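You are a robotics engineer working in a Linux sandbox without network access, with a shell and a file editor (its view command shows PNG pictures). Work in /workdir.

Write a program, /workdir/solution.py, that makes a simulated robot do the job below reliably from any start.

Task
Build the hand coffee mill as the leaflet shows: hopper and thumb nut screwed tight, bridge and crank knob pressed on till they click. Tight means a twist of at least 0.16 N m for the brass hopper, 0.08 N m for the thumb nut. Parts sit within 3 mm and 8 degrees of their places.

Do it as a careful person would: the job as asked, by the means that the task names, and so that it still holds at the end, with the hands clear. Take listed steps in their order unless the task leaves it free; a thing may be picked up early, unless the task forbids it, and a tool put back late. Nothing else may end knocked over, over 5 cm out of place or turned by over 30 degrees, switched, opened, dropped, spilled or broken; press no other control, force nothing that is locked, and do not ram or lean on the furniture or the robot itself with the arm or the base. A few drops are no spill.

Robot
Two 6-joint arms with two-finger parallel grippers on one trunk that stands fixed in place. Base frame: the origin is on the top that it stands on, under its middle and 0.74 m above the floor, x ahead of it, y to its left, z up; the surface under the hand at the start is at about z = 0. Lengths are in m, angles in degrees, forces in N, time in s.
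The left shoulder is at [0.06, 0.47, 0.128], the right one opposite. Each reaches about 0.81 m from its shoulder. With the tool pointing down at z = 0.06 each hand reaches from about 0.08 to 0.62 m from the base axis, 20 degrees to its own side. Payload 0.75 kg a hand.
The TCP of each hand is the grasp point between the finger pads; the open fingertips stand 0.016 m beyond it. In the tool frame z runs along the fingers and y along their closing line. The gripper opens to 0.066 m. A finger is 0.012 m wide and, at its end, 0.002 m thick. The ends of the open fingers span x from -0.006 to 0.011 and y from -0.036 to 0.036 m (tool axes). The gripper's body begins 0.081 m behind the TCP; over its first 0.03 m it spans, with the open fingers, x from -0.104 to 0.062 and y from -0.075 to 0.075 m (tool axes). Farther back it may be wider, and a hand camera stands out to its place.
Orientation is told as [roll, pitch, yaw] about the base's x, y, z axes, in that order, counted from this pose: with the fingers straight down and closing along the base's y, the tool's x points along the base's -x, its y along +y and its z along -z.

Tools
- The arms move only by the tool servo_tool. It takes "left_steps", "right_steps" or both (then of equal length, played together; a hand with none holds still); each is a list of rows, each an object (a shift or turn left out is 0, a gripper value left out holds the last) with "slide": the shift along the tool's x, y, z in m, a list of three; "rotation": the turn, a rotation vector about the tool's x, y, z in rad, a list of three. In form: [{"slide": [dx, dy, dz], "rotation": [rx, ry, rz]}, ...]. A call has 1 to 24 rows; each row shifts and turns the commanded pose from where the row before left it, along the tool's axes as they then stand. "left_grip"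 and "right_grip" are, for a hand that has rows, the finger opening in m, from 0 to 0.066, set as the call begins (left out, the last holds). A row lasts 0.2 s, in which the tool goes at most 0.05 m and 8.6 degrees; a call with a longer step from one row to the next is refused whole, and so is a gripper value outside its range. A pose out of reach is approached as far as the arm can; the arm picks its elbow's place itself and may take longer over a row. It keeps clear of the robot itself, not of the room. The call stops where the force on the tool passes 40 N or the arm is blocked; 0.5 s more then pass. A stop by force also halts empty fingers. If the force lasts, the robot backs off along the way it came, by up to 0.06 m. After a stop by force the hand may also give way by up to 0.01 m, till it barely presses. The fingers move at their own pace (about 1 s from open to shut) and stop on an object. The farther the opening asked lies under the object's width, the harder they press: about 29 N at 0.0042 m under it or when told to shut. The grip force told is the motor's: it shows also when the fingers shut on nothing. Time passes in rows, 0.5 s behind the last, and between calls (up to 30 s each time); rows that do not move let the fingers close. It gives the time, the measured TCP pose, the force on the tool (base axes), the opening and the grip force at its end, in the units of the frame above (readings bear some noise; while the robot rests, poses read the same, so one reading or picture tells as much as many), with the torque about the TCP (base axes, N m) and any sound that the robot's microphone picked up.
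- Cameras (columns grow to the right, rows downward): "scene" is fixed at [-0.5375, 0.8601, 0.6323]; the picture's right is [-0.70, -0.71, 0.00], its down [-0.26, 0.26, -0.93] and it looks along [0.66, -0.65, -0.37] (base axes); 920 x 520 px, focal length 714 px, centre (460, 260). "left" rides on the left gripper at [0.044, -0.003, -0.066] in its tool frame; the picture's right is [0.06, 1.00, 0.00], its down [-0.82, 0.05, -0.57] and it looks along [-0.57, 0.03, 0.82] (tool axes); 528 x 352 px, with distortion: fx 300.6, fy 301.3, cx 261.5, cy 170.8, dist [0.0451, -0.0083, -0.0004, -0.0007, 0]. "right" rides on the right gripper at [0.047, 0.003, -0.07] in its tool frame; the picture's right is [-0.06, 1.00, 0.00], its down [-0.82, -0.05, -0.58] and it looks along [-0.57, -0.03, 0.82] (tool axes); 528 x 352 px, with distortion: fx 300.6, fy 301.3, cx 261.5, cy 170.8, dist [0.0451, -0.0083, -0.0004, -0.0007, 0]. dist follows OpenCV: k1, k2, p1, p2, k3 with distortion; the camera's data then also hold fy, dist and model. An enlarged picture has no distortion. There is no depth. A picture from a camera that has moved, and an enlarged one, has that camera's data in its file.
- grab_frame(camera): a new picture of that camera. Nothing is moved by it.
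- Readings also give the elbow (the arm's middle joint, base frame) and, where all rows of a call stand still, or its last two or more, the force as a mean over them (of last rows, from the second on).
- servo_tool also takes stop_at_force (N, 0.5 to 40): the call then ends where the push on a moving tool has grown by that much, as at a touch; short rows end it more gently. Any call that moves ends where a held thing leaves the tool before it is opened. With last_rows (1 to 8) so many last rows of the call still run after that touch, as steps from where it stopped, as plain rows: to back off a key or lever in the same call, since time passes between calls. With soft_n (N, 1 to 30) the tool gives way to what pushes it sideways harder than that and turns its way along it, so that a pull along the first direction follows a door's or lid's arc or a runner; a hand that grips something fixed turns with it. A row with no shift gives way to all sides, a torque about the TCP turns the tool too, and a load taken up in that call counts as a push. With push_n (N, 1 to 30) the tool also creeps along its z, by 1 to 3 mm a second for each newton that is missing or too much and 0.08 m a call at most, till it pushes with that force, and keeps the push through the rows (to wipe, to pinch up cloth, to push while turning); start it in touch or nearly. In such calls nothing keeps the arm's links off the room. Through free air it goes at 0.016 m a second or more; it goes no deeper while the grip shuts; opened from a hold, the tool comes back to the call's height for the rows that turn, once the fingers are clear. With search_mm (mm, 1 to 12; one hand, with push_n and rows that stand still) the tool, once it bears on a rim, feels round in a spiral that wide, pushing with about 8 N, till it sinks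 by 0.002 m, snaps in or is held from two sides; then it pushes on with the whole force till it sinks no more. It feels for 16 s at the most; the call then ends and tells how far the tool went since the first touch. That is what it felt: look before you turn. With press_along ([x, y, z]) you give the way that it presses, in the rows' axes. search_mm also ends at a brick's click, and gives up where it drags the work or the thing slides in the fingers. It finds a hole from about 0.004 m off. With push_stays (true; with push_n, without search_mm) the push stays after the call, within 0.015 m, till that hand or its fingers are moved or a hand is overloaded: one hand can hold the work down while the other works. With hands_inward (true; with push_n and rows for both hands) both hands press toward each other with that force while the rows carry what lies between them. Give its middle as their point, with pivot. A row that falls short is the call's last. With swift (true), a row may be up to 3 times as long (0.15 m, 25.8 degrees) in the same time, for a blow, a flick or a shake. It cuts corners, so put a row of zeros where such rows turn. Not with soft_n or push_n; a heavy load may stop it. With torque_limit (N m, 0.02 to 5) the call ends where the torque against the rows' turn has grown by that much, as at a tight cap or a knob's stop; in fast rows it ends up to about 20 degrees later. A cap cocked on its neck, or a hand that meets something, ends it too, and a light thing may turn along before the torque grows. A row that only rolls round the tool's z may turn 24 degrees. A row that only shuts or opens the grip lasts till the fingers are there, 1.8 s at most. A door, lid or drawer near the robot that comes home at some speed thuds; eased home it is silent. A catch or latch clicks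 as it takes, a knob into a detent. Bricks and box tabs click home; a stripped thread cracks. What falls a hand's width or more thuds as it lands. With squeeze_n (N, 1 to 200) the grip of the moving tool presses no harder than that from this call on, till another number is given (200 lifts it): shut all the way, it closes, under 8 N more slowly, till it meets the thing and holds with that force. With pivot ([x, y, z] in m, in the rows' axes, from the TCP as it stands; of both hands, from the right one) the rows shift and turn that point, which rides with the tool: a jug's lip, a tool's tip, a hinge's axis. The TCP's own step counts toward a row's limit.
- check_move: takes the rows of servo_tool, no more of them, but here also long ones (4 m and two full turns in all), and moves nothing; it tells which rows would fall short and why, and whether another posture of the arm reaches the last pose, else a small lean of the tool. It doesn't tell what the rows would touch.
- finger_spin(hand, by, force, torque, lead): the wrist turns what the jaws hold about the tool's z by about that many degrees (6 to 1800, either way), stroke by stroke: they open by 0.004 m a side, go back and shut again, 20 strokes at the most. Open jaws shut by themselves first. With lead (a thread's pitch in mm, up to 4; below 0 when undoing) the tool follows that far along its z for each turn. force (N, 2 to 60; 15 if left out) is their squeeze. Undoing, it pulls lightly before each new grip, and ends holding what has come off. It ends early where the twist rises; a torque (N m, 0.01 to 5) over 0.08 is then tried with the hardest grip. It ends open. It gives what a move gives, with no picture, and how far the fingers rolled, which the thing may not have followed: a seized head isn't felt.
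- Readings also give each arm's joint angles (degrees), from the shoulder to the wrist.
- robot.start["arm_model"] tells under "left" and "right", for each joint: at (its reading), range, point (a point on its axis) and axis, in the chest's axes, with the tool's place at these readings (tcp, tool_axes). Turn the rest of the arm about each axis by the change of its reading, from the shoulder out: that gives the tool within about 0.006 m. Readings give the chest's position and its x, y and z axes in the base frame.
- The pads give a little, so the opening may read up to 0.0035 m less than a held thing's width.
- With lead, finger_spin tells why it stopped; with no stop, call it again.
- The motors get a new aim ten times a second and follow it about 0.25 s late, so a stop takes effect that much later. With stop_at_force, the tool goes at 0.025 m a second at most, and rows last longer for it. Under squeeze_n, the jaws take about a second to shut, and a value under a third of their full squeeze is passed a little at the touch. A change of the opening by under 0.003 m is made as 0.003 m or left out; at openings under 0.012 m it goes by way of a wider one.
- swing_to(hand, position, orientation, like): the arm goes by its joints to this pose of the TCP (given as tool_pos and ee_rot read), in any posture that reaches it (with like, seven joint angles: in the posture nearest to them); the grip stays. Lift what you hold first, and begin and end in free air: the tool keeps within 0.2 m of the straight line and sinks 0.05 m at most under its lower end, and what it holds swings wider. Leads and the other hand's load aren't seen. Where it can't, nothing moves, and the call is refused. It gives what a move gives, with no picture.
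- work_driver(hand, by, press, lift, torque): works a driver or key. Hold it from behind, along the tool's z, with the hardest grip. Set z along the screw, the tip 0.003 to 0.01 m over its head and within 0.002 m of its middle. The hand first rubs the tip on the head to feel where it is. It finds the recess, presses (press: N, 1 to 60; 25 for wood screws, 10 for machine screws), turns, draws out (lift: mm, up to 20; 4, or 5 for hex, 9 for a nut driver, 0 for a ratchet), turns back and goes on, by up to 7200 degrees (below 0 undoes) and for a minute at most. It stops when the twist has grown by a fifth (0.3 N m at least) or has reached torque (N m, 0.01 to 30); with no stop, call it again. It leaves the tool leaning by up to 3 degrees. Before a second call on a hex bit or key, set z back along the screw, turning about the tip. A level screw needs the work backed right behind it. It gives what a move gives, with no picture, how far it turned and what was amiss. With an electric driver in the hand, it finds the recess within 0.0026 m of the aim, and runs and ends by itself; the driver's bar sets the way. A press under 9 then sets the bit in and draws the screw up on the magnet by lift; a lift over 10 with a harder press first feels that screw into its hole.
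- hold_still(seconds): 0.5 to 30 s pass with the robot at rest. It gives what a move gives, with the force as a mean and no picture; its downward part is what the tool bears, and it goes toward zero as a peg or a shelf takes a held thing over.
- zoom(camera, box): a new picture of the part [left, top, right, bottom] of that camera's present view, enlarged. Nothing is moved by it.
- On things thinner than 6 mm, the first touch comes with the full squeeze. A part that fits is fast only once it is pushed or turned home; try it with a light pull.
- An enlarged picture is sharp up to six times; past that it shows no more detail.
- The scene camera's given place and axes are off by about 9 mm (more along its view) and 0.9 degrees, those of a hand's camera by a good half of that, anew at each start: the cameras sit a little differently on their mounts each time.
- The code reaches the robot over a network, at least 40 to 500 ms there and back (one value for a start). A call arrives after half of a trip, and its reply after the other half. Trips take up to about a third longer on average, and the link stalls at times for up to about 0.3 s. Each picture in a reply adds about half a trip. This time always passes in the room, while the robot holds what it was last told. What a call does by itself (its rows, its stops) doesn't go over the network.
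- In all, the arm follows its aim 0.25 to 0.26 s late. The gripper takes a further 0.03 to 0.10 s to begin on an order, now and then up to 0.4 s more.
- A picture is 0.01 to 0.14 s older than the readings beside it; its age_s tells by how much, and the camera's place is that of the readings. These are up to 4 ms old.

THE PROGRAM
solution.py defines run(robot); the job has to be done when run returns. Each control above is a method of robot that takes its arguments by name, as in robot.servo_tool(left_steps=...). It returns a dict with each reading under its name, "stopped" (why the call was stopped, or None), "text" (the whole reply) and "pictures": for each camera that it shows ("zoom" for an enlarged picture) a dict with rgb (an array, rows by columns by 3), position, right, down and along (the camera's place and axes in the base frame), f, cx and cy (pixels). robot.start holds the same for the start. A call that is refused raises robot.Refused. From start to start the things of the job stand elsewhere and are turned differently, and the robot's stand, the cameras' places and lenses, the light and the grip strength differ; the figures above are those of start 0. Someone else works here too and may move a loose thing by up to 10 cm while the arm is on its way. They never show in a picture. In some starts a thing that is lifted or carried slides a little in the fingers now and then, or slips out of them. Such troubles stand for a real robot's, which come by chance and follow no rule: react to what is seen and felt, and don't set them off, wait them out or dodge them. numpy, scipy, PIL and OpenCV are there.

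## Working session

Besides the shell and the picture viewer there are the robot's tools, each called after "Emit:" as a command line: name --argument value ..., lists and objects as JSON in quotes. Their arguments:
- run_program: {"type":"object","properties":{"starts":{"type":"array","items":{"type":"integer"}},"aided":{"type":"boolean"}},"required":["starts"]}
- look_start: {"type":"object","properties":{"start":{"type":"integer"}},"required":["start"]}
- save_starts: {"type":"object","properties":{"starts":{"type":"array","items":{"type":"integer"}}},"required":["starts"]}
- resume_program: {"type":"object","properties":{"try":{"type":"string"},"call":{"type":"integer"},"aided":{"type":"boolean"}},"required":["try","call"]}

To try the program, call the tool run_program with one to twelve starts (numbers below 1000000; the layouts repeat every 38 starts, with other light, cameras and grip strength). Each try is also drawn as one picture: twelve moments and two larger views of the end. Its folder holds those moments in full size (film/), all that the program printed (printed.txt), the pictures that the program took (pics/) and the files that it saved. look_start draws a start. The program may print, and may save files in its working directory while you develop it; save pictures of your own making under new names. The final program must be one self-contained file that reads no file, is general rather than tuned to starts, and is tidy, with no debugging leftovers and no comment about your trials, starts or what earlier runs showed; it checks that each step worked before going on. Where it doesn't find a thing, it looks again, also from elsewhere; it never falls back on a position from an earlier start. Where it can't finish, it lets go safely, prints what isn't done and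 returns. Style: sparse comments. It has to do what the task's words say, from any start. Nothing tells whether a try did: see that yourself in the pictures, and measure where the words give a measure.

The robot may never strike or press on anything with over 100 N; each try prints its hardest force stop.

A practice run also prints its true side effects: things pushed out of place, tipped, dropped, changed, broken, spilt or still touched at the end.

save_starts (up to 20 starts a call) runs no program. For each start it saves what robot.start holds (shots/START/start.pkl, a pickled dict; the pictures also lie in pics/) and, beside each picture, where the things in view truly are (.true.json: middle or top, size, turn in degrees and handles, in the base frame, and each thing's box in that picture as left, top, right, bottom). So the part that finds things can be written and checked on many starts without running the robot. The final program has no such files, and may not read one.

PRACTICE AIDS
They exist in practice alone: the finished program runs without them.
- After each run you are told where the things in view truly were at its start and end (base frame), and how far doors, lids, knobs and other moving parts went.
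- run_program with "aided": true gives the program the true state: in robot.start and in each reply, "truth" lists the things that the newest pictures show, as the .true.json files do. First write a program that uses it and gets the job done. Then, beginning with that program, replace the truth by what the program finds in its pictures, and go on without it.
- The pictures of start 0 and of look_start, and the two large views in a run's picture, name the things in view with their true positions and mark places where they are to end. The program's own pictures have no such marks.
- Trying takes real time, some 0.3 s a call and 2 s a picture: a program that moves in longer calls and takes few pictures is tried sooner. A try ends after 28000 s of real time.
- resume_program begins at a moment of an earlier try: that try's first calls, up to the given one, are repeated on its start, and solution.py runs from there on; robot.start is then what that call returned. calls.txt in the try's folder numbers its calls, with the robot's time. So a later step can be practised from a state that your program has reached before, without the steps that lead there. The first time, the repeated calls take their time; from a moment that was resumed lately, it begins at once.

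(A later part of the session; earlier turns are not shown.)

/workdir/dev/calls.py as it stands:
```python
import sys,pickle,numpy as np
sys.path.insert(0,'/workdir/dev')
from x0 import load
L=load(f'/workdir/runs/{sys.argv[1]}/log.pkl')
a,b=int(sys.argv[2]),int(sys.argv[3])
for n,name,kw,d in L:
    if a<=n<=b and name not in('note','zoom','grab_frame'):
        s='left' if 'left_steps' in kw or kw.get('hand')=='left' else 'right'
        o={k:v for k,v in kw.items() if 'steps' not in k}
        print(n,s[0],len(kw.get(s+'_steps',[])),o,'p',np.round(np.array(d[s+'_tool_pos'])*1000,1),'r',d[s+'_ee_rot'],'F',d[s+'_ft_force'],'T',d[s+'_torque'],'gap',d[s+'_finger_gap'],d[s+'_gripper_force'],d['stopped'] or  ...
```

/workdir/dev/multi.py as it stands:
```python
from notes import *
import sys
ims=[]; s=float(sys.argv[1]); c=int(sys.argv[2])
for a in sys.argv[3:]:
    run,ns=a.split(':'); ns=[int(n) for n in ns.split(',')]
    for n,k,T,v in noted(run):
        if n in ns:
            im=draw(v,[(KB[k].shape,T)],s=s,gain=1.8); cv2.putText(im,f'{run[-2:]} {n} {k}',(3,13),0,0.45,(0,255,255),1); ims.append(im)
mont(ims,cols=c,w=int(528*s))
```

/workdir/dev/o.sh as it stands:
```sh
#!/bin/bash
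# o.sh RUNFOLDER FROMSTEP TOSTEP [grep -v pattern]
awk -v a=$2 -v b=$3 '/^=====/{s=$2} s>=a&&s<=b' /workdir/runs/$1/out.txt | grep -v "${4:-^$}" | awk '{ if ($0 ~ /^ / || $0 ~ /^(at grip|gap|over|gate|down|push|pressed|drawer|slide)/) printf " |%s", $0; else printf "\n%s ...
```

View /tmp/a.png

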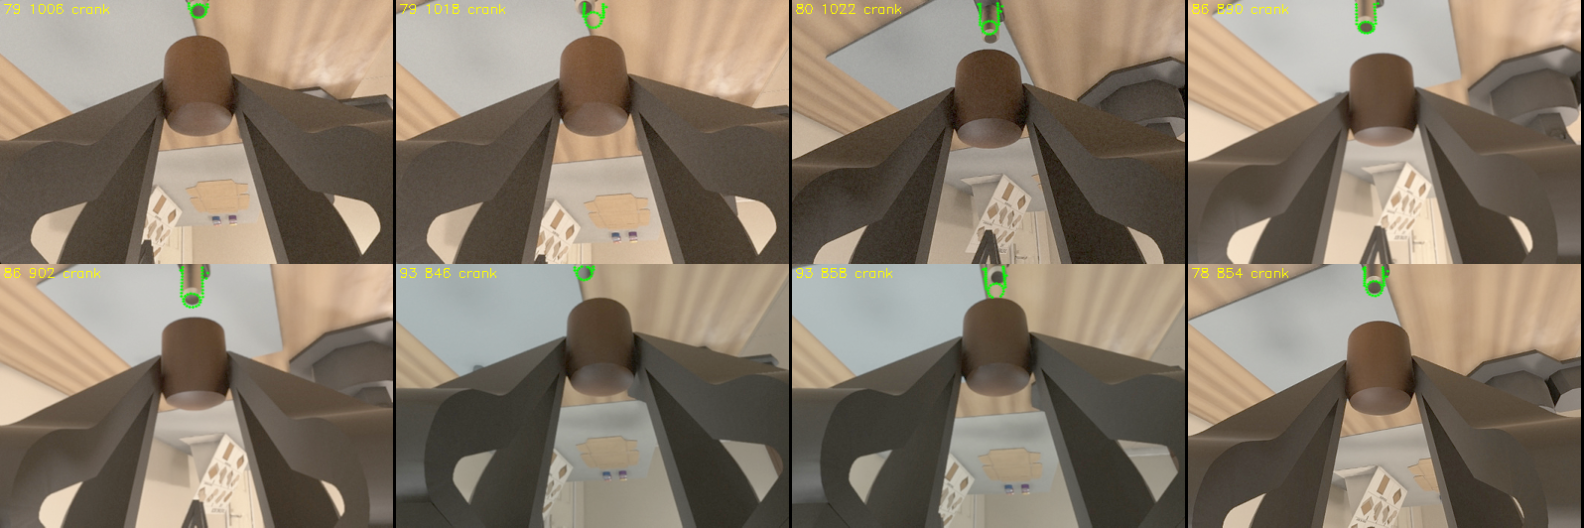

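```bash
cd /workdir/dev; python3 multi.py 0.72 4 047_start109:287,291,319,322 047_start88:210,217,250,284,285,340,343,346
```

```text
(no output)
```

View /tmp/a.png

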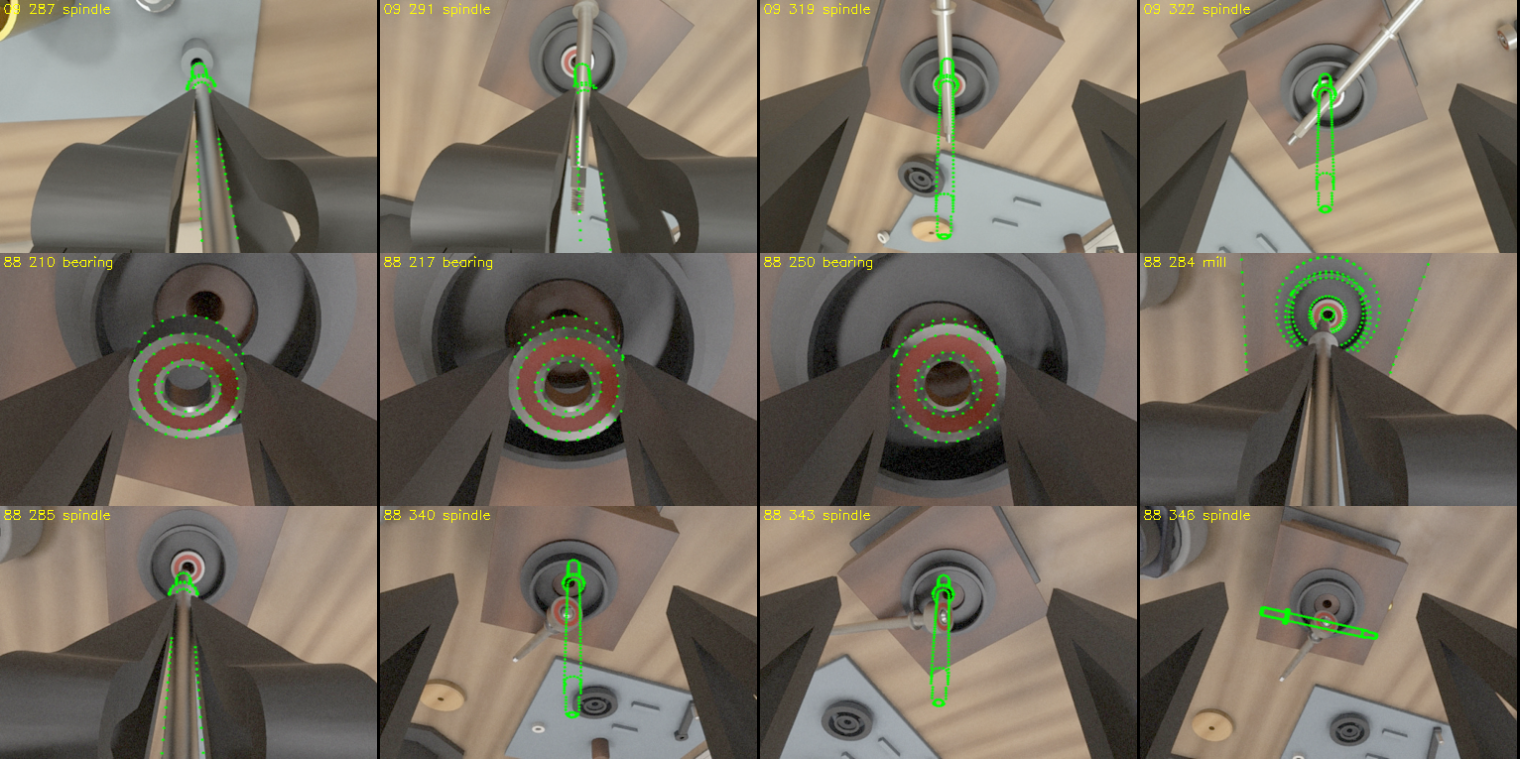

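```bash
cd /workdir; for r in runs/04[247]_start*; do r=$(basename $r); echo -n "$r: "; awk '/^=====/{s=$2} s==4&&/^gate/{g=g" "$4} s==4&&/^push/{b=b" "$3} s==5&&/^gate/{p=p" g"$4} s==5&&/^push/{p=p" "$2":"$3} s==5&&/^pressed/{p=p" ="$3} END{n=split(g,x," "); print "B[" n "]" b " | S" p}' runs/$r/out.txt | sed 's/\.0:/:/g' | cut -c1-260; done
```

```text
042_start38: B[1] 0.27 0.29 0.29 0.228 | S g-5.4 7:19.0 14:17.8 14:15.7 14:14.4 14:13.7 21:10.8 21:9.3 21:6.7 21:4.0 21:1.16 21:-2.04 21:-4.4 21:-5.7 21:-5.7 7:0.74 14:0.65 21:0.26 =0.26
042_start39: B[1] 0.37 0.087 0.064 -0.023 | S g-3.3 7:20.4 14:18.2 14:18.0 21:13.0 21:12.5 28:11.3 33:0.99 33:-3.9
042_start43: B[0] | S
042_start44: B[1] 0.201 0.224 0.125 0.170 | S g-4.9 7:19.5 14:17.6 14:13.5 14:10.2 14:5.4 14:5.4 21:-0.68 21:-1.06 7:0.91 7:0.74 14:0.67 21:0.62 =0.62
042_start45: B[0] | S
042_start47: B[1] 0.161 0.152 0.154 0.149 | S g-4.0 7:20.5 14:17.1 14:15.0 14:14.8 21:6.7 21:3.7 21:-0.57 21:-1.78 21:-1.78 7:0.211 7:0.104 14:-0.102 21:-0.196 =-0.196
042_start54: B[1] 0.37 0.25 0.26 0.247 | S g-3.1 7:21.4 14:19.3 14:18.7 21:15.6 21:14.4 28:4.4 28:0.75 28:-2.15 28:-2.46 7:2.28 7:2.17 14:2.17 21:0.97 21:0.97 28:0.97 7:0.86 14:0.77 21:0.67 =0.67
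042_start58: B[7] -0.212 -0.27 -0.220 -0.154 | S g-4.0 7:18.5 14:14.6 14:10.8 14:8.4 14:7.8 21:2.65 21:1.06 21:-6.7 21:-8.4 7:0.53 14:0.40 21:0.68 =0.68
042_start62: B[1] -0.001 0.003 0.103 0.103 | S g-1.81 7:20.8 7:20.3 14:15.8 14:14.5 14:13.3 21:8.5 21:3.6 21:-1.02 21:-2.92 21:-3.0 7:0.77 7:0.67 14:0.58 21:0.58 =0.58
042_start63: B[2] -0.133 -0.139 -0.036 -0.118 | S g-2.59 7:20.2 14:15.6 14:15.5 21:14.3 21:3.9 21:-1.93 21:-3.3 21:-3.7 7:0.29 7:0.31 14:0.32 21:0.44 =0.44
042_start65: B[0] | S
042_start71: B[1] 0.51 0.41 0.29 0.34 | S g-3.0 7:20.9 14:16.4 14:16.1 21:12.1 21:3.9 21:1.41 21:-2.93 21:-3.1 7:0.65 14:0.55 21:0.43 =0.43
044_start38: B[1] 0.102 -0.003 0.036 0.036 | S g-3.7 7:20.5 14:18.9 14:18.4 21:13.5 21:9.9 7:13.1 7:13.1 14:13.0 21:10.1 21:6.0 21:0.64 =0.64
044_start39: B[1] 0.25 0.195 0.174 0.061 | S g-3.1 7:20.3 14:18.0 14:16.2 14:16.2 21:13.8 21:13.4 7:16.4 7:16.5 14:16.5 21:16.2 26:16.3 =16.3 7.4:15.9 7.4:15.9 14.7:15.7 22.1:7.2 22.1:0.84 =0.84
044_start43: B[2] 0.205 0.021 0.025 0.024 | S g-3.7 7:19.2 7:18.1 14:15.6 14:15.4 21:12.6 21:3.3 7:4.1 7:3.8 14:1.21 14:1.21 21:0.32 =0.32
044_start44: B[7] 0.58 0.40 0.41 0.34 | S g-2.97 7:20.0 7:19.1 14:15.0 14:14.7 21:7.3 7:9.2 7:9.3 14:5.2 14:2.89 14:2.82 21:2.56 26:1.18 =1.18
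044_start45: B[1] 0.66 0.60 0.68 0.70 | S g-3.5 7:20.6 14:17.5 14:16.5 21:16.2 7:16.6 7:16.6 14:16.5 21:5.7 21:1.82 21:1.41 26:1.45 =1.45 7.4:1.07 7.4:1.14 14.7:0.98 22.1:0.91 =0.91
044_start47: B[1] 0.26 0.25 0.25 0.25 | S g-3.7 7:20.8 14:18.1 14:16.3 14:16.1 21:13.6 21:12.4 7:15.1 7:15.0 14:14.8 21:6.6 21:5.6 26:1.05 =1.05
044_start54: B[2] 0.236 0.212 0.212 0.117 | S g-1.82 7:21.7 14:19.0 14:18.3 21:13.9 21:11.7 7:13.6 7:10.5 7:10.5 14:10.4 21:4.2 21:3.3 26:0.83 =0.83
044_start58: B[7] 2.15 -0.35 -0.36 -0.32 -0.26 | S g-2.90 7:20.0 7:20.0 14:17.7 14:14.5 14:13.0 14:10.1 14:9.9 21:7.4 7:16.4 14:16.0 21:5.6 21:2.76 21:0.78 =0.78
044_start62: B[1] 1.84 -0.162 -0.163 -0.061 -0.062 | S g-2.51 7:21.0 14:15.8 14:15.3 21:5.9 7:7.2 7:6.9 14:4.4 14:2.36 14:1.46 21:1.26 =1.26
044_start65: B[1] 0.119 0.014 -0.091 -0.089 | S g-3.8 7:20.3 14:16.6 14:16.2 21:8.4 7:16.3 14:16.2 21:16.0 26:0.86 =0.86
044_start70: B[1] 0.83 0.80 0.88 1.10 | S g-3.3 7:19.5 7:19.5 14:17.9 14:16.8 21:9.7 7:10.5 7:10.6 14:7.1 14:5.8 14:2.87 14:1.75 21:1.71 26:1.36 =1.36 7.4:1.53 7.4:1.48 14.7:1.45 22.1:1.41 27.3:1.46 =1.46 7.7:3.2 7.7:1.88 7.7:1.88 15.4:1.87 23.1:1.74 28.6:1.72 =1.72 8:1.39
044_start72: B[1] -0.006 -0.036 -0.008 -0.008 | S g-0.141 g0.65 g0.83 g-2.45 7:20.6 7:20.1 14:16.7 14:14.3 14:13.6 21:7.2 7:9.3 7:9.1 14:6.4 14:2.81 14:0.32 14:0.41 21:0.31 =0.31
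047_start109: B[1] 0.45 0.35 0.238 0.238 | S g-6.3 7:8.2 7:0.174 7:-0.193 14:-2.59 14:-5.2 14:-7.6 14:-7.7 21:-7.7 7:-6.7 7:-6.7 14:-6.8 21:-6.8 =-6.8
047_start78: B[1] 0.192 0.158 0.052 0.071 | S g-0.86 g-2.22 7:17.0 7:17.0 14:16.8 21:1.18 7:0.65 7:0.52 14:0.54 21:0.45 =0.45
047_start79: B[1] 0.63 0.57 0.72 0.75 | S g-3.5 7:19.2 7:17.7 7:17.4 14:14.7 14:14.7 21:14.5 7:17.0 7:17.2 14:17.2 21:6.4 21:3.2 21:1.67 21:1.66 26:1.69 =1.69 7.4:1.52 7.4:1.57 14.7:1.30 22.1:1.24 =1.24
047_start80: B[1] 0.064 -0.035 -0.134 -0.183 | S g-4.9 7:18.9 14:14.0 14:9.2 14:4.4 14:0.94 14:0.45 21:-0.134 7:0.94 7:0.80 14:0.55 21:0.28 =0.28
047_start84: B[1] 0.29 0.29 0.29 0.29 | S g-2.41 7:21.0 14:17.0 14:16.4 21:13.3 21:4.6 7:8.1 7:8.0 14:2.67 14:1.17 14:0.97 21:0.98 =0.98
047_start86: B[1] 0.36 0.49 0.46 0.36 | S g-3.8 7:20.2 14:18.1 14:17.1 21:13.7 21:11.4 7:13.2 7:13.1 14:10.9 14:7.3 14:7.1 21:2.43 21:0.68 =0.68
047_start87: B[3] 0.44 0.47 0.48 0.53 | S g-3.3 7:19.1 7:18.9 14:16.2 14:16.3 21:12.8 21:3.7 7:7.3 7:7.0 14:1.20 14:1.36 21:1.36 26:1.38 =1.38 7.4:0.99 7.4:1.04 14.7:1.03 22.1:0.94 =0.94
047_start88: B[7] 1.64 0.171 0.230 0.29 0.30 | S g-4.0 7:20.3 14:17.8 14:16.8 21:14.4 21:14.3 7:11.6 7:10.7 14:10.3 21:10.1 26:9.9 =9.9 7.4:4.6 7.4:4.0 14.7:3.7 22.1:3.7 27.3:3.7 =3.7 7.7:3.6 7.7:3.2 15.4:3.2 23.1:3.2 =3.2 8:3.4 8:3.1 16.1:3.1 24.1:3.1 29.9:3.1 =3.1 8.4:3.
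047_start89: B[1] 1.92 0.61 0.61 0.59 0.59 | S g-6.3 7:17.6 14:13.1 14:8.6 14:2.79 14:0.28 14:0.174 21:-2.83 7:0.92 7:0.80 14:0.90 21:0.80 =0.80
047_start90: B[1] 0.28 0.216 0.222 0.149 | S g-8.0 7:16.4 14:14.2 14:14.1 21:2.81 7:5.8 7:5.5 14:0.72 14:0.36 21:0.31 =0.31
047_start91: B[1] 0.175 0.33 0.36 0.44 | S g-4.2 7:17.8 7:17.1 14:15.1 14:14.9 21:12.3 7:16.0 7:15.9 14:11.3 14:10.9 21:1.12 =1.12
047_start93: B[2] 0.34 0.34 0.34 0.35 | S g-3.4 7:20.2 14:16.2 14:16.1 21:13.2 21:6.1 7:8.6 7:8.4 14:4.9 14:4.8 21:1.32 21:1.23 =1.23
```

```bash
cd /workdir; python3 dev/calls.py 047_start88 286 322 | cut -c1-150;  W=600 dev/o.sh 047_start88 4 4 | grep TRUE
```

```text
286 l 5 {} p [197.   22.5 151.2] r [-1.1, 9.3, -78.0] F [-1.1, 1.3, -0.8] T [0.08, 0.1, -0.05] gap 0.0067 32.8  
287 l 7 {} p [197.2  22.1 138.9] r [-1.0, 9.4, -78.0] F [-3.2, 8.5, -3.9] T [-0.1, 0.02, -0.05] gap 0.0067 32.3  
288 l 4 {} p [197.8  20.3 141.9] r [-0.9, 9.0, -77.8] F [-1.4, 4.6, -2.0] T [-0.07, -0.1, 0.09] gap 0.0067 33.4  
289 l 4 {} p [197.3  19.9 141. ] r [-1.0, 8.9, -77.9] F [2.6, -7.4, 1.2] T [0.12, -0.05, -0.01] gap 0.0067 33.1  
290 l 4 {} p [197.2  21.  140.8] r [-1.1, 9.1, -77.9] F [0.5, -1.8, 1.2] T [0.11, -0.05, -0.03] gap 0.0067 32.7  
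291 l 4 {} p [197.9  21.4 140.2] r [-0.9, 9.2, -78.0] F [0.7, -0.4, -1.8] T [0.1, 0.13, 0.07] gap 0.0067 32.8  
292 l 7 {} p [197.9  20.8 133.7] r [-0.9, 8.9, -78.0] F [2.2, -7.5, 6.1] T [0.2, 0.01, -0.03] gap 0.0067 33.0  
293 l 4 {} p [197.9  20.9 133.6] r [-0.9, 8.7, -78.0] F [-1.4, 4.0, -0.4] T [-0.12, -0.05, -0.06] gap 0.0067 32.8  
294 l 5 {} p [198.   20.5 133.4] r [-0.8, 8.6, -78.0] F [1.4, -1.7, 10.3] T [0.25, -0.06, 0.03] gap 0.0067 33.0  
295 l 5 {} p [198.1  20.1 131. ] r [-0.9, 8.7, -77.9] F [-1.7, 5.4, 10.7] T [-0.1, -0.14, -0.05] gap 0.0067 33.0  
296 l 6 {} p [198.4  19.1 129.8] r [-0.9, 8.2, -77.8] F [-2.9, 6.3, 10.9] T [-0.23, -0.09, -0.04] gap 0.0067 33.0  
297 l 6 {} p [198.2  19.3 127.5] r [-0.9, 8.3, -78.0] F [1.3, -5.0, 21.8] T [0.1, 0.1, 0.0] gap 0.0067 33.9  
298 l 6 {} p [198.1  19.3 127.3] r [-0.8, 8.1, -78.0] F [1.4, -6.2, 23.9] T [0.19, -0.07, 0.0] gap 0.0067 33.2  
299 l 4 {} p [197.9  19.2 127.2] r [-1.0, 8.1, -78.0] F [0.5, -2.8, -1.7] T [-0.11, -0.08, -0.04] gap 0.0067 33.2  
300 l 1 {'left_grip': 0.0127} p [198.3  19.1 127.1] r [-0.8, 8.0, -78.0] F [2.8, -6.4, 2.2] T [0.11, 0.13, -0.07] gap 0.0125 0.0  
301 l 5 {} p [197.4  22.1 129.7] r [-1.5, 5.7, -78.1] F [-0.3, 1.9, -1.3] T [-0.08, -0.1, 0.03] gap 0.0125 0.1  
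302 l 4 {'left_grip': 0.013} p [198.   22.2 128.4] r [-1.5, 5.7, -78.2] F [-0.8, 3.1, -1.2] T [-0.01, -0.09, -0.03] gap 0.0125 0.0  
303 l 5 {} p [197.3  23.8 119.8] r [-1.6, 6.3, -78.4] F [-3.7, 8.6, -0.5] T [-0.12, -0.06, 0.05] gap 0.0125 0.2  
304 l 6 {} p [198.3  20.6 118.5] r [-1.5, 4.8, -78.4] F [1.9, -6.5, 9.3] T [0.03, -0.03, 0.01] gap 0.0128 0.2  
305 l 6 {} p [198.5  19.7 118. ] r [-1.4, 4.4, -78.4] F [-1.0, 0.6, 12.0] T [-0.41, -0.06, 0.01] gap 0.0128 0.4  
306 l 6 {} p [198.5  18.7 117.7] r [-1.3, 4.2, -78.5] F [2.5, -6.1, 21.0] T [-0.32, -0.04, 0.0] gap 0.0128 0.6  
307 l 6 {} p [198.6  18.3 117.5] r [-1.2, 4.2, -78.5] F [-2.3, 5.3, 21.4] T [-0.53, -0.26, 0.03] gap 0.0128 1.1  
308 l 5 {'left_grip': 0.013} p [195.9  21.2 123.4] r [-4.5, 6.0, -78.9] F [-1.2, 3.9, -2.0] T [-0.12, -0.09, 0.03] gap 0.0125 0.6  
309 l 4 {} p [197.6  21.2 123. ] r [-4.5, 5.7, -79.0] F [0.8, -6.0, 0.5] T [0.08, 0.07, 0.02] gap 0.0125 0.2  
310 l 4 {} p [198.   21.9 124.3] r [-4.4, 5.4, -78.9] F [0.4, -2.6, 0.6] T [0.08, 0.09, 0.05] gap 0.0125 0.9  
311 l 5 {} p [199.4  23.6 113.2] r [-4.2, 6.6, -79.0] F [0.5, -4.4, 0.9] T [0.11, 0.11, 0.07] gap 0.0128 0.1  
312 l 6 {} p [199.5  23.9 112.2] r [-4.0, 5.4, -79.2] F [0.0, 1.8, 8.3] T [0.12, 0.08, -0.05] gap 0.0128 0.8  
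313 l 6 {} p [199.6  23.7 111.9] r [-3.9, 5.4, -79.3] F [0.0, 0.3, 17.7] T [0.02, 0.08, 0.06] gap 0.0133 2.1  
314 l 6 {} p [199.7  23.6 111.9] r [-3.4, 5.4, -79.7] F [-4.3, 8.1, 20.5] T [-0.36, 0.02, 0.15] gap 0.0133 2.2  
315 l 6 {} p [199.9  23.6 111.9] r [-3.3, 5.4, -80.3] F [-4.2, 4.8, 26.8] T [-0.22, 0.1, 0.1] gap 0.0133 2.3  
316 l 5 {'left_grip': 0.013} p [200.4  20.9 118.7] r [-1.6, 8.0, -80.2] F [2.8, -7.3, 1.8] T [0.17, -0.09, 0.02] gap 0.0128 0.0  
317 l 4 {} p [199.2  21.6 117.1] r [-1.7, 8.2, -80.1] F [3.3, -11.0, 2.4] T [0.12, 0.02, 0.03] gap 0.0128 0.1  
318 l 4 {} p [198.6  21.5 119.4] r [-1.5, 8.0, -80.2] F [3.4, -10.4, 2.8] T [0.09, 0.09, 0.01] gap 0.0128 0.4  
319 l 4 {} p [196.7  21.6 119.6] r [-1.6, 8.2, -80.4] F [0.0, 1.1, -1.6] T [-0.09, -0.09, -0.08] gap 0.0125 0.0  
320 l 6 {} p [197.5  23.3 112.5] r [-1.6, 8.7, -80.4] F [-3.0, 5.6, 1.3] T [-0.13, -0.01, 0.0] gap 0.0128 1.2  
321 l 6 {} p [197.5  23.  112. ] r [-1.6, 8.3, -80.4] F [2.0, -3.0, 11.4] T [0.22, 0.13, -0.06] gap 0.0133 2.6  
322 l 6 {} p [197.7  22.  111.9] r [-1.6, 8.2, -80.4] F [-0.5, -0.6, 19.6] T [0.13, 0.17, -0.02] gap 0.0133 3.0  
TRUE case [184.0 6.0] y95 t0 z0..90 | drawer [17.0 2.0] y95 t0 z14..54 | bearing [0.00 0.00] y40 t0 z76..84
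```

```bash
cd /workdir; W=1500 dev/o.sh 047_start87 13 13 "^grip" | head -4; W=2600 dev/o.sh 047_start79 14 14 "^grip" | grep -v "^stroke.*False" | cut -c1-420 | head -30; grep -B3 "mill was not" runs/047_start79/out.txt | cut -c1-200; W=700 dev/o.sh 047_start90 3 3 "^grip" | grep -A1 -B1 "not shut" | sed 's/.*|drawer (46/(46/'; grep -h -B4 "left the tool" runs/047_start{86,91}/out.txt | cut -c1-150
```

```text
===== 13 the crank call 637 t 1834 | see#639 crank 0.37 | see#641 crank 0.61 | see#644 crank 0.71 
examined crank 0.71 0.45 3 crank [389.1 -252.4 27.1] 18.6 | see#647 crank 0.63 166 [-0.5 0.5 0.7 -1.0 5.2 0.1] |at grip [-0.48 0.21 0.38] |gap 10.8 | held#656 crank 0.67 147 [0.06 0.43 0.78 0.12 -0.48 0.20] | see#659 mill 0.74 70 [0.13 0.81 -0.92 -0.13 0.01 0.08] | held#660 crank 0.66 147 [-0.02 0.38 0.73 -0.36 -1.28 -0.51] | built#661 spindle 0.68 17 [-0.15 -0.15 0.03 0.14 0.12 -0.00] |over 0.189 [0.1 -0.2 3.1 0.0 0.1 -0.1] |gate 0.189 0 -6.0 |over 0.178 [-0.8 -1.0 4.3 0.2 0.2 0] |gate 0.178 0 -2.09 |over 0.178 [-8.3 -3.6 5.3 0.1 0.2 19.9] |gate 0.178 1 -0.63 |over 0.178 [6.7 -0.2 9.6 0.8 0.1 -19.9] |gate 0.178 2 -2.44 |over 0.178 [-4.5 -0.9 6.1 0.3 0.1 10.0] |gate 0.178 3 -2.23 |over 0.178 [3.8 -1.5 4.1 -0.2 0.1 -9.9] |gate 0.178 4 -2.03 |over 0.178 [-12.3 -4.2 5.4 0.1 0.1 30.0] |gate 0.178 5 -2.35 |over 0.178 [12.0 -2.4 5.9 0.1 0.2 -29.9] |gate 0.178 6 -2.21
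!! 690 Trouble: the crank does not go on. | see#699 crank 0.77 | see#701 crank 0.75 

===== 14 the thumb nut call 695 t 2158 | see#697 thumb nut 0.81 | nut end 0.95 0.190
examined thumb nut 0.81 0.50 1 thumb nut [481.7 -372.8 17.8] 1.24 | see#699 thumb nut 0.77 69 [-0.1 -0.7 1.7 0 0.0 0] |at grip [-0.01 -0.30 -0.05] |gap 22.6 | held#706 thumb nut 0.73 54 [0.3 -0.3 -1.5 -0.3 -1.3 0] | see#709 mill 0.62 464 [-1.7 -1.5 0.0 -0.2 0.1 0.7] | built#710 crank 0.73 154 [0.5 -0.6 0.2 -3.1 1.7 1.2] | see#719 mill 0.52 141 [0.4 1.3 -0.1 0.1 0.2 1.1] | held#720 thumb nut 0.71 48 [-0.8 -0.4 0.8 -0.
stroke 6 True 145.9 -0.119 idle 0.106 22.6 [-0.8 0.0 -2.7] | twist 149.4 0.123 22.6 | twist 153.0 0.180 22.6 | twist 156.6 0.161 22.6 | twist 160.3 0.089 22.6 | twist 163.9 0.120 22.6 | twist 167.6 0.120 22.6 | twist 171.4 0.149 22.6
stroke 7 True -62.5 -0.148 idle 0.123 22.2 [1.3 -1.0 -2.4] | twist -58.9 0.164 22.2 | twist -55.3 0.126 22.2 | twist -51.4 0.157 22.2 | twist -47.5 0.128 22.2 | twist -43.4 0.126 22.2 | twist -39.7 0.039 22.2 | twist -35.7 0.091 22.2 | twist -31.8 0.093 22.2 | twist -27.8 0.124 22.2 | twist -23.9 0.188 22.2 | twist -20.3 0.198 22.2 | twist -16.5 0.121 22.2 | twist -12.6 0.123 22.2 | twist -8.7 0.136 22.2 | twist -4.9
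!! 887 Trouble: the mill was not where it had been. | see#894 mill 0.64 450 [-0.15 -1.03 0.33 -0.01 0.33 -0.08] | built#895 crank 0.48 126 [-0.6 -0.9 0.0 -4.8 -1.1 18.8] | see#906 mill 0.57 274 [2.0 0.1 0.1 0.1 -0.6 0.2] |push 5.0 4.3 1.27 |push 5.0 -0.98 12.9 |push 5.0 -0.97 4.6 |pressed thumb nut -0.97
!! 935 Trouble: the thumb nut is not tight. | see#944 mill 0.63 450 [-2.0 0.1 -0.2 0.1 0.2 -0.2] | built#945 crank 0.66 116 [0.9 0.9 -0.4 5.4 -0.2 -0.2] | see#954 mill 0.59 296 [2.0 0.2 -0.1 -0.1 -0.2 0.1]
stroke 0 True -132.3 -0.135 idle 0.096 22.2 [0.04 0.19 0.62] | twist -128.5 0.35 22.2 |push 5.0 -0.93 8.4 |push 5.0 -0.89 12.7 |pressed thumb nut -0.89
TRUE case [191.0 2.0] y85 t0 z0..90 | drawer [18.0 -1.0] y85 t0 z14..54 | bearing [0.00 0.00] y-4 t1 z147..155 | spindle [0.00 0.00] y25 t0 z59..188 | burr [0.00 0.00] y20 t0 z86..106 | burr [0.00 0.00] y144 t0 z80..106 | lid [-1.00 0.00] y-172 t0 z150..161 | spacer [0.00 -1.00] y45 t2 z161..170 | crank [4.0 38.0] y84 t2 z167..196 | hopper [0.00 0.00] y-128 t0 z80..142 | bridge [0.00 0.00] y-45 t0 z136..150 | nut [0.
 see#885 case 0.44 397 [-1.7 -0.2 -0.3 -0.0 0.1 -0.4]
 see#887 case 0.47 418 
  misfit 0
!! 887 Trouble: the mill was not where it had been.
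(46) [0.50 -0.12 0.81 -0.10 -0.17 -0.
!! 191 Trouble: the drawer is not shut. | see#194 mill 0.80 330 [-0.12 0.24 0.14 -0.06 -0.02 -0.02] |drawer out 3 1.15 | see#202 mill 0.76 372 [-0.25 -0.06 -0.29 0.07 0.00 0.01] | built#203 drawer 0.49 73 [0.39 0.27 0.45 -0.08 0.30 0.08] | opening [-0.29]
TRUE case [195.0 2.0] y96 t0 z0..90 | drawer [16.0 2.0] y96 t0 z14..54
 see#129 case 0.77 323 [0.30 -1.15 0.02 -0.14 0.05 0.01]
at grip [1.7 -0.2 1.2]
gap 52.7
slide [-178.6 40.3 0.0 0.0 0.0 73.0]
!! 138 Trouble: the right arm stopped in row 12 (right hand): the held thing left the tool.
--
 see#653 thumb nut 0.72 70 [0.39 -0.22 0.76 -0.10 0.20 0.00]
at grip [0.80 -0.16 -0.38]
gap 23.0
 held#663 thumb nut 0.79 55 [0.30 -0.09 -0.63 0.46 -0.84 0.00]
!! 664 Trouble: the right arm stopped in row 6 (right hand): the held thing left the tool.
```

```bash
cd /workdir; awk '/^=====/{s=$2} s==14' runs/047_start79/out.txt | grep "^stroke\|twist\|see#\|^!!\|push" | awk '/^stroke/{printf "\nS%s %s q%s tw%s idle%s gap%s:",$2,$3,$4,$5,$7,$8} /twist/{printf " %.2f",$3} /see#|^!!|push/{printf "\n%s",$0}' | cut -c1-420 | head -32; for s in 78 80 84 86 87 89 90 91 93; do echo; echo -n "$s "; awk '/^=====/{s=$2} s==14' runs/047_start$s/out.txt | awk '/^stroke/&&$3=="True"{printf " | S%s q%s idle%s:",$2,$4,$7} /twist/{printf " %.2f",$3}' | cut -c1-400; done; cd dev; python3 multi.py 0.7 4 047_start79:$(awk '/^=====/{s=$2} s==14' ../runs/047_start79/out.txt | grep -o "#8[0-9]*" | tr -d '#' | head -4 | paste -sd,)
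```

```text
 see#697 thumb nut 0.81  
 see#699 thumb nut 0.77 69 [-0.1 -0.7 1.7 -0.0 0.0 -0.0]
 see#709 mill 0.62 464 [-1.7 -1.5 0.0 -0.2 0.1 0.7]
 see#719 mill 0.52 141 [0.4 1.3 -0.1 0.1 0.2 1.1]
S0 False q159.8 tw0.170 idle0.152 gap23.0:
S1 False q159.9 tw0.142 idle0.126 gap23.0:
S2 False q159.9 tw0.131 idle0.109 gap23.0:
S3 False q159.9 tw0.142 idle0.123 gap22.2:
S4 False q160.0 tw0.125 idle0.168 gap22.6:
S5 False q160.2 tw0.168 idle0.107 gap22.6:
S6 True q145.9 tw-0.119 idle0.106 gap22.6: 0.12 0.18 0.16 0.09 0.12 0.12 0.15
S7 True q-62.5 tw-0.148 idle0.123 gap22.2: 0.16 0.13 0.16 0.13 0.13 0.04 0.09 0.09 0.12 0.19 0.20 0.12 0.12 0.14 0.17 0.14 0.17 0.19 0.14 0.18 0.15 0.12 0.17 0.13 0.11
S8 False q160.0 tw0.140 idle0.127 gap21.8:
 see#883 mill 0.140 288 [-2.2 6.1 -0.1 0.0 -0.1 -0.7]
 see#885 case 0.44 397 [-1.7 -0.2 -0.3 -0.0 0.1 -0.4]
 see#887 case 0.47 418 
!! 887 Trouble: the mill was not where it had been.
 see#894 mill 0.64 450 [-0.15 -1.03 0.33 -0.01 0.33 -0.08]
 see#906 mill 0.57 274 [2.0 0.1 0.1 0.1 -0.6 0.2]
push 5.0 4.3 1.27 
push 5.0 -0.98 12.9 
push 5.0 -0.97 4.6 
!! 935 Trouble: the thumb nut is not tight.
 see#944 mill 0.63 450 [-2.0 0.1 -0.2 0.1 0.2 -0.2]
 see#954 mill 0.59 296 [2.0 0.2 -0.1 -0.1 -0.2 0.1]
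S0 True q-132.3 tw-0.135 idle0.096 gap22.2: 0.35
push 5.0 -0.93 8.4 
push 5.0 -0.89 12.7 

78  | S7 q-153.5 idle0.102: 0.24

80 
84 
86  | S7 q-126.3 idle0.110: 0.31

87  | S7 q-28.7 idle0.118: 0.17 0.18 0.15 0.26

89  | S7 q-142.2 idle0.118: 0.21 0.33

90  | S7 q-143.7 idle0.110: 0.16 0.17 0.24

91 
93  | S6 q159.5 idle0.107: 0.32
```

View /tmp/a.png

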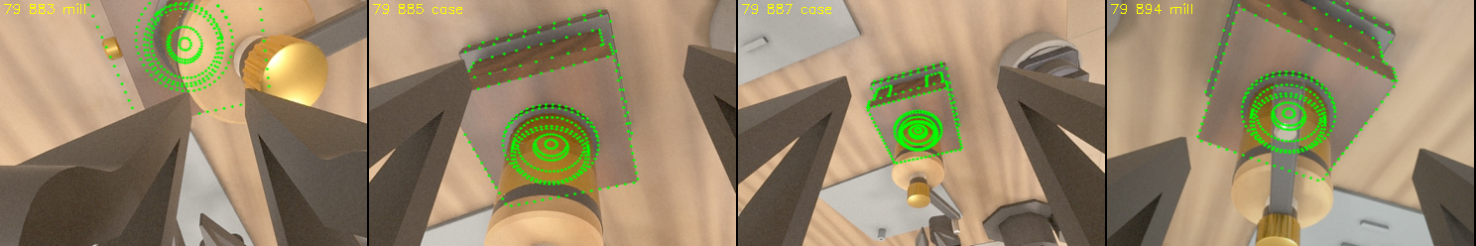

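```bash
cd /workdir; for s in 80 84 91; do echo -n "$s "; awk '/^=====/{s=$2} s==14' runs/047_start$s/out.txt | awk '/^stroke/{printf " | S%s %s q%.0f tw%.2f i%.2f g%s",$2,$3,$4,$5,$7,$8} /twist/{printf " %.2f",$3} /^pressed/{printf " P%s",$4}'; echo; done; python3 dev/calls.py 047_start79 858 883 | cut -c1-170
```

```text
80  | S0 False q160 tw0.15 i0.12 g22.6 | S1 False q160 tw0.09 i0.08 g22.5 | S2 False q159 tw0.11 i0.06 g23.0 | S3 False q159 tw0.12 i0.10 g22.9 | S4 False q160 tw0.06 i0.11 g22.7 | S5 False q160 tw0.12 i0.10 g22.4 | S6 False q159 tw0.30 i0.09 g22.5 P-0.78
84  | S0 False q160 tw0.10 i0.13 g23.0 | S1 False q160 tw0.11 i0.12 g22.7 | S2 False q160 tw0.12 i0.07 g22.5 | S3 False q160 tw0.14 i0.11 g22.5 | S4 False q160 tw0.15 i0.07 g23.0 | S5 False q160 tw0.12 i0.10 g23.0 | S6 False q160 tw0.23 i0.10 g22.7 P-0.90
91  | S0 False q160 tw0.11 i0.08 g22.4 | S1 False q160 tw0.14 i0.14 g22.8 | S2 False q160 tw0.12 i0.11 g23.0 | S3 False q160 tw0.17 i0.10 g23.0 | S4 False q160 tw0.11 i0.10 g22.4 | S5 False q160 tw0.08 i0.12 g22.8 | S6 False q160 tw0.34 i0.12 g23.0 P-0.42
858 r 5 {} p [191.6 -56.7 205.7] r [8.7, -9.6, 37.1] F [6.2, 15.9, 1.1] T [-0.11, -0.19, 0.07] gap 0.0222 33.0  
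859 r 4 {} p [190.9 -59.4 208.4] r [9.3, -10.2, 36.9] F [7.5, 17.0, -2.9] T [-0.3, 0.04, 0.02] gap 0.0222 32.8  
860 r 1 {'right_grip': 0.034} p [189.5 -59.9 208.1] r [9.1, -10.0, 37.1] F [-0.2, -2.5, -1.6] T [0.11, 0.02, 0.04] gap 0.0343 0.1  
861 r 11 {} p [193.6  -8.6 214.2] r [0.0, 1.1, 37.2] F [-0.6, -0.9, -1.7] T [-0.07, -0.08, -0.07] gap 0.0343 0.0  
862 r 7 {} p [198.6  -4.2 199.1] r [-1.0, 2.1, 36.6] F [2.0, 4.4, 2.9] T [-0.12, 0.06, 0.02] gap 0.0343 0.4  
863 r 4 {} p [197.9  -5.4 197.3] r [-1.5, 2.3, 36.7] F [-2.3, -9.0, -5.6] T [0.04, -0.08, 0.05] gap 0.0343 0.0  
864 r 24 {} p [198.4  -5.  197.5] r [1.1, -2.4, -134.7] F [0.0, 0.5, -0.6] T [-0.07, 0.03, -0.13] gap 0.0343 0.2  
865 r 5 {} p [198.1  -5.1 197.6] r [0.7, -2.6, -126.7] F [0.5, 1.4, -0.1] T [-0.07, 0.1, -0.13] gap 0.0343 0.1  
866 r 1 {'right_grip': 0.0} p [202.2  -6.4 197.7] r [0.9, -2.5, -127.0] F [2.4, 6.9, 3.1] T [-0.13, -0.01, -0.14] gap 0.0222 33.0  
867 r 24 {'torque_limit': 0.15} p [198.2  -9.7 199. ] r [-1.0, 3.2, 54.0] F [-3.5, -10.7, 0.4] T [-0.01, -0.11, 0.2] gap 0.0218 32.8  
868 r 22 {'torque_limit': 0.15} p [199.7  -6.6 197.8] r [-1.0, -2.4, -86.8] F [0.0, 1.2, -0.2] T [-0.11, 0.04, 0.14] gap 0.0218 32.9  
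869 r 4 {} p [199.6  -6.6 197.8] r [-1.0, -2.3, -86.8] F [-1.0, -0.4, 0.0] T [-0.04, -0.09, -0.07] gap 0.0218 33.2  
870 r 1 {'right_grip': 0.034} p [199.7  -6.5 197.9] r [-1.0, -2.3, -86.8] F [-1.9, -0.7, -0.8] T [0.02, -0.09, -0.03] gap 0.0335 0.2  
871 r 4 {} p [198.2  -4.6 198.3] r [-1.3, -2.3, -86.8] F [-1.4, -6.4, -3.2] T [0.05, -0.05, 0.03] gap 0.0335 0.1  
872 r 24 {} p [188.1  -4.8 205.1] r [1.8, 1.7, 101.2] F [-5.2, -6.7, 3.1] T [0.03, -0.11, -0.22] gap 0.0331 0.1  
873 r 21 {} p [219.8 -13.2 205. ] r [1.4, -1.7, -129.1] F [2.4, -12.3, -0.5] T [0.1, -0.01, -0.11] gap 0.0324 0.1  
874 r 8 {} p [229.  -17.3 201.7] r [2.3, -2.0, -132.8] F [2.6, -18.0, -4.2] T [0.02, -0.24, -0.02] gap 0.0324 0.1  
875 r 9 {} p [206.   -6.8 208.6] r [0.3, -1.2, -129.6] F [8.5, -9.5, 8.5] T [0.13, -0.04, 0.0] gap 0.032 0.2  
876 r 7 {} p [201.6  -5.3 209.3] r [0.0, -1.0, -129.3] F [8.1, -11.8, 10.4] T [0.36, 0.04, -0.05] gap 0.032 0.1  
877 r 1 {'right_grip': 0.0} p [193.4  -2.6 207. ] r [0.0, -1.4, -128.3] F [8.2, -5.0, 10.0] T [0.1, -0.11, -0.02] gap 0.0 25.8  
878 r 7 {} p [186.2  -2.9 207.7] r [-0.6, -1.7, -110.4] F [5.0, -12.8, 2.7] T [-0.02, -0.17, -0.14] gap 0.0 25.1  
879 r 4 {} p [184.2  -2.2 208.2] r [-0.9, -1.7, -110.1] F [7.0, -9.9, 7.2] T [-0.05, -0.21, -0.15] gap 0.0 26.1  
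880 r 1 {'right_grip': 0.011} p [181.5  -2.3 209.6] r [-0.9, -1.8, -109.8] F [5.6, -14.5, 5.9] T [0.09, -0.13, -0.02] gap 0.0097 0.1  
881 r 24 {'right_grip': 0.02} p [175.1   4.1 210.7] r [2.3, 2.5, 95.5] F [3.2, -6.4, 0.8] T [-0.06, 0.14, 0.19] gap 0.0191 0.0  
882 r 7 {} p [175.9   3.7 211.1] r [1.4, 3.5, 76.0] F [1.2, -11.4, -7.6] T [0.05, -0.23, 0.02] gap 0.0191 0.0  
```

```bash
cd /workdir; python3 dev/calls.py 047_start79 812 858 | cut -c1-150 | awk 'NR<24 || NR%3==0'; for n in 13 14; do W=900 dev/o.sh 047_start79 $n $n | grep TRUE | cut -c1-520; done
```

```text
812 r 1 {'right_grip': 0.0} p [197.6  -5.6 196.2] r [0.6, -2.9, -126.8] F [0.6, 6.1, 0.3] T [-0.07, 0.07, 0.0] gap 0.023 32.7  
813 r 24 {'torque_limit': 0.15} p [197.7  -5.9 195.9] r [-1.1, 2.5, 41.2] F [0.9, 1.6, 0.0] T [0.09, -0.09, 0.2] gap 0.023 33.2  
814 r 20 {'torque_limit': 0.15} p [197.1  -4.8 195.7] r [-1.8, -1.8, -72.5] F [-0.5, 2.3, -0.3] T [0.1, 0.23, -0.13] gap 0.0226 32.9 stopped in row 16
815 r 5 {} p [197.4  -5.7 196. ] r [-1.5, -1.6, -76.0] F [7.8, 21.2, 0.2] T [-0.07, 0.13, 0.12] gap 0.0226 33.3  
816 r 5 {} p [197.3  -6.4 196.1] r [-1.2, -1.3, -79.7] F [8.8, 22.8, -0.3] T [-0.16, 0.09, 0.18] gap 0.0226 32.8  
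817 r 5 {} p [197.2  -6.7 196.3] r [-0.9, -1.0, -83.3] F [8.2, 23.9, -0.2] T [-0.15, 0.17, 0.16] gap 0.0226 33.0  
818 r 5 {} p [197.1  -6.9 196.6] r [-0.6, -0.4, -87.0] F [8.0, 24.0, 0.2] T [-0.16, 0.04, 0.09] gap 0.0226 33.0  
819 r 5 {} p [197.   -7.2 196.6] r [-0.3, 0.4, -90.6] F [8.6, 23.4, -0.1] T [-0.15, -0.05, 0.12] gap 0.0226 32.5  
820 r 5 {} p [196.9  -8.4 196.9] r [-0.1, 1.2, -94.3] F [8.3, 23.0, 0.2] T [-0.19, -0.01, 0.12] gap 0.0226 32.6  
821 r 5 {} p [197.1  -9.  196.9] r [-0.1, 1.9, -98.1] F [9.5, 23.6, 0.4] T [-0.17, 0.05, 0.15] gap 0.0226 32.8  
822 r 4 {} p [197.   -8.8 197. ] r [0.0, 2.4, -98.1] F [6.6, 20.0, -2.9] T [-0.14, 0.07, -0.02] gap 0.0226 33.1  
823 r 1 {'right_grip': 0.034} p [196.6  -9.  197.1] r [0.0, 2.2, -98.1] F [-0.9, -1.5, -0.7] T [-0.11, -0.04, -0.02] gap 0.0335 0.1  
824 r 5 {} p [194.2  -9.7 214.9] r [-0.9, -0.8, -97.7] F [-3.7, -12.3, -5.4] T [0.07, -0.08, -0.13] gap 0.0335 0.1  
825 r 7 {} p [198.9  -3.4 199.6] r [-0.3, -2.2, -97.8] F [-1.1, -4.3, -1.9] T [0.07, 0.1, 0.12] gap 0.0335 0.2  
826 r 4 {} p [198.1  -3.3 199.7] r [-0.5, -2.2, -97.9] F [1.1, 3.2, 0.8] T [-0.05, -0.02, 0.08] gap 0.0335 0.0  
827 r 24 {} p [198.3  -0.9 199. ] r [0.6, 1.4, 91.4] F [2.2, 10.3, 4.1] T [-0.09, 0.03, -0.1] gap 0.0335 0.0  
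828 r 22 {} p [197.6  -3.  200.7] r [0.7, -2.0, -126.5] F [-3.6, -9.9, -4.5] T [0.07, -0.12, -0.12] gap 0.0335 0.0  
829 r 4 {} p [197.1  -3.3 198. ] r [0.6, -2.3, -126.2] F [0.0, -3.4, -1.0] T [0.06, -0.1, -0.04] gap 0.0335 0.1  
830 r 4 {} p [196.6  -4.3 196.8] r [0.7, -2.7, -126.2] F [-0.9, -1.3, -0.5] T [-0.03, -0.06, -0.03] gap 0.0335 0.1  
831 r 4 {} p [197.3  -3.6 196.5] r [0.5, -2.5, -126.3] F [4.8, 13.0, 5.1] T [-0.1, 0.02, -0.04] gap 0.0335 0.0  
832 r 1 {'right_grip': 0.0} p [198.9  -4.5 195.8] r [0.5, -2.5, -126.5] F [3.2, 10.4, 3.2] T [-0.12, -0.03, -0.05] gap 0.0222 32.9  
833 r 24 {'torque_limit': 0.15} p [199.1  -5.8 195.9] r [2.3, 0.8, 135.7] F [2.0, 7.1, 4.1] T [-0.14, 0.12, -0.15] gap 0.0222 32.8 stopped in row 14 (
834 r 5 {} p [197.9  -7.3 198.5] r [1.8, 0.5, 132.1] F [6.2, 20.0, 1.6] T [-0.03, -0.19, 0.17] gap 0.0222 33.0  
835 r 5 {} p [198.1  -8.5 198.9] r [1.3, 0.3, 128.4] F [7.8, 22.6, 0.4] T [-0.13, -0.12, 0.13] gap 0.0222 32.6  
838 r 5 {} p [199.6 -12.2 199.1] r [-0.3, -1.1, 116.2] F [8.0, 20.5, -1.7] T [-0.16, 0.19, 0.13] gap 0.0222 33.0  
841 r 5 {} p [199.1 -16.8 199.7] r [-0.7, -3.1, 104.3] F [7.8, 21.5, -1.3] T [-0.18, -0.07, 0.09] gap 0.0222 33.3  
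844 r 5 {} p [197.7 -21.4 200.8] r [-0.6, -5.0, 92.7] F [6.3, 18.8, -3.3] T [0.01, -0.21, 0.18] gap 0.0222 33.4  
847 r 5 {} p [197.1 -28.  201.8] r [0.3, -7.2, 80.7] F [6.9, 18.9, -1.2] T [-0.14, -0.12, 0.12] gap 0.0222 32.7  
850 r 5 {} p [196.1 -33.9 202.7] r [1.9, -8.3, 68.9] F [7.2, 18.1, 0.5] T [-0.2, -0.29, 0.13] gap 0.0222 32.9  
853 r 5 {} p [194.9 -41.6 204.1] r [4.0, -9.1, 57.1] F [6.3, 17.2, 0.0] T [-0.17, -0.28, 0.13] gap 0.0222 33.3  
856 r 5 {} p [192.6 -50.6 205.2] r [6.6, -9.7, 45.2] F [6.0, 17.5, 0.4] T [-0.13, -0.19, 0.13] gap 0.0222 33.1  
TRUE case [193.0 2.0] y84 t0 z0..90 | drawer [16.0 -2.0] y84 t0 z14..54 | bearing [0.00 1.00] y175 t1 z147..155 | spindle [0.00 0.00] y-145 t1 z59..188 | burr [-1.00 0.00] y-153 t1 z86..106 | burr [-1.00 0.00] y146 t0 z80..106 | lid [-1.00 1.00] y-54 t0 z150..161 | spacer [-1.00 1.00] y-100 t1 z161..170 | crank [3.0 40.0] y86 t3 z166..196 | hopper [0.00 0.00] y-128 t0 z80..142 | bridge [0.00 0.00] y-46 t0 z136..150
TRUE case [191.0 2.0] y85 t0 z0..90 | drawer [18.0 -1.0] y85 t0 z14..54 | bearing [0.00 0.00] y-4 t1 z147..155 | spindle [0.00 0.00] y25 t0 z59..188 | burr [0.00 0.00] y20 t0 z86..106 | burr [0.00 0.00] y144 t0 z80..106 | lid [-1.00 0.00] y-172 t0 z150..161 | spacer [0.00 -1.00] y45 t2 z161..170 | crank [4.0 38.0] y84 t2 z167..196 | hopper [0.00 0.00] y-128 t0 z80..142 | bridge [0.00 0.00] y-45 t0 z136..150 | nut [0.00 -1.00] y-155 t0 z178..193
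```

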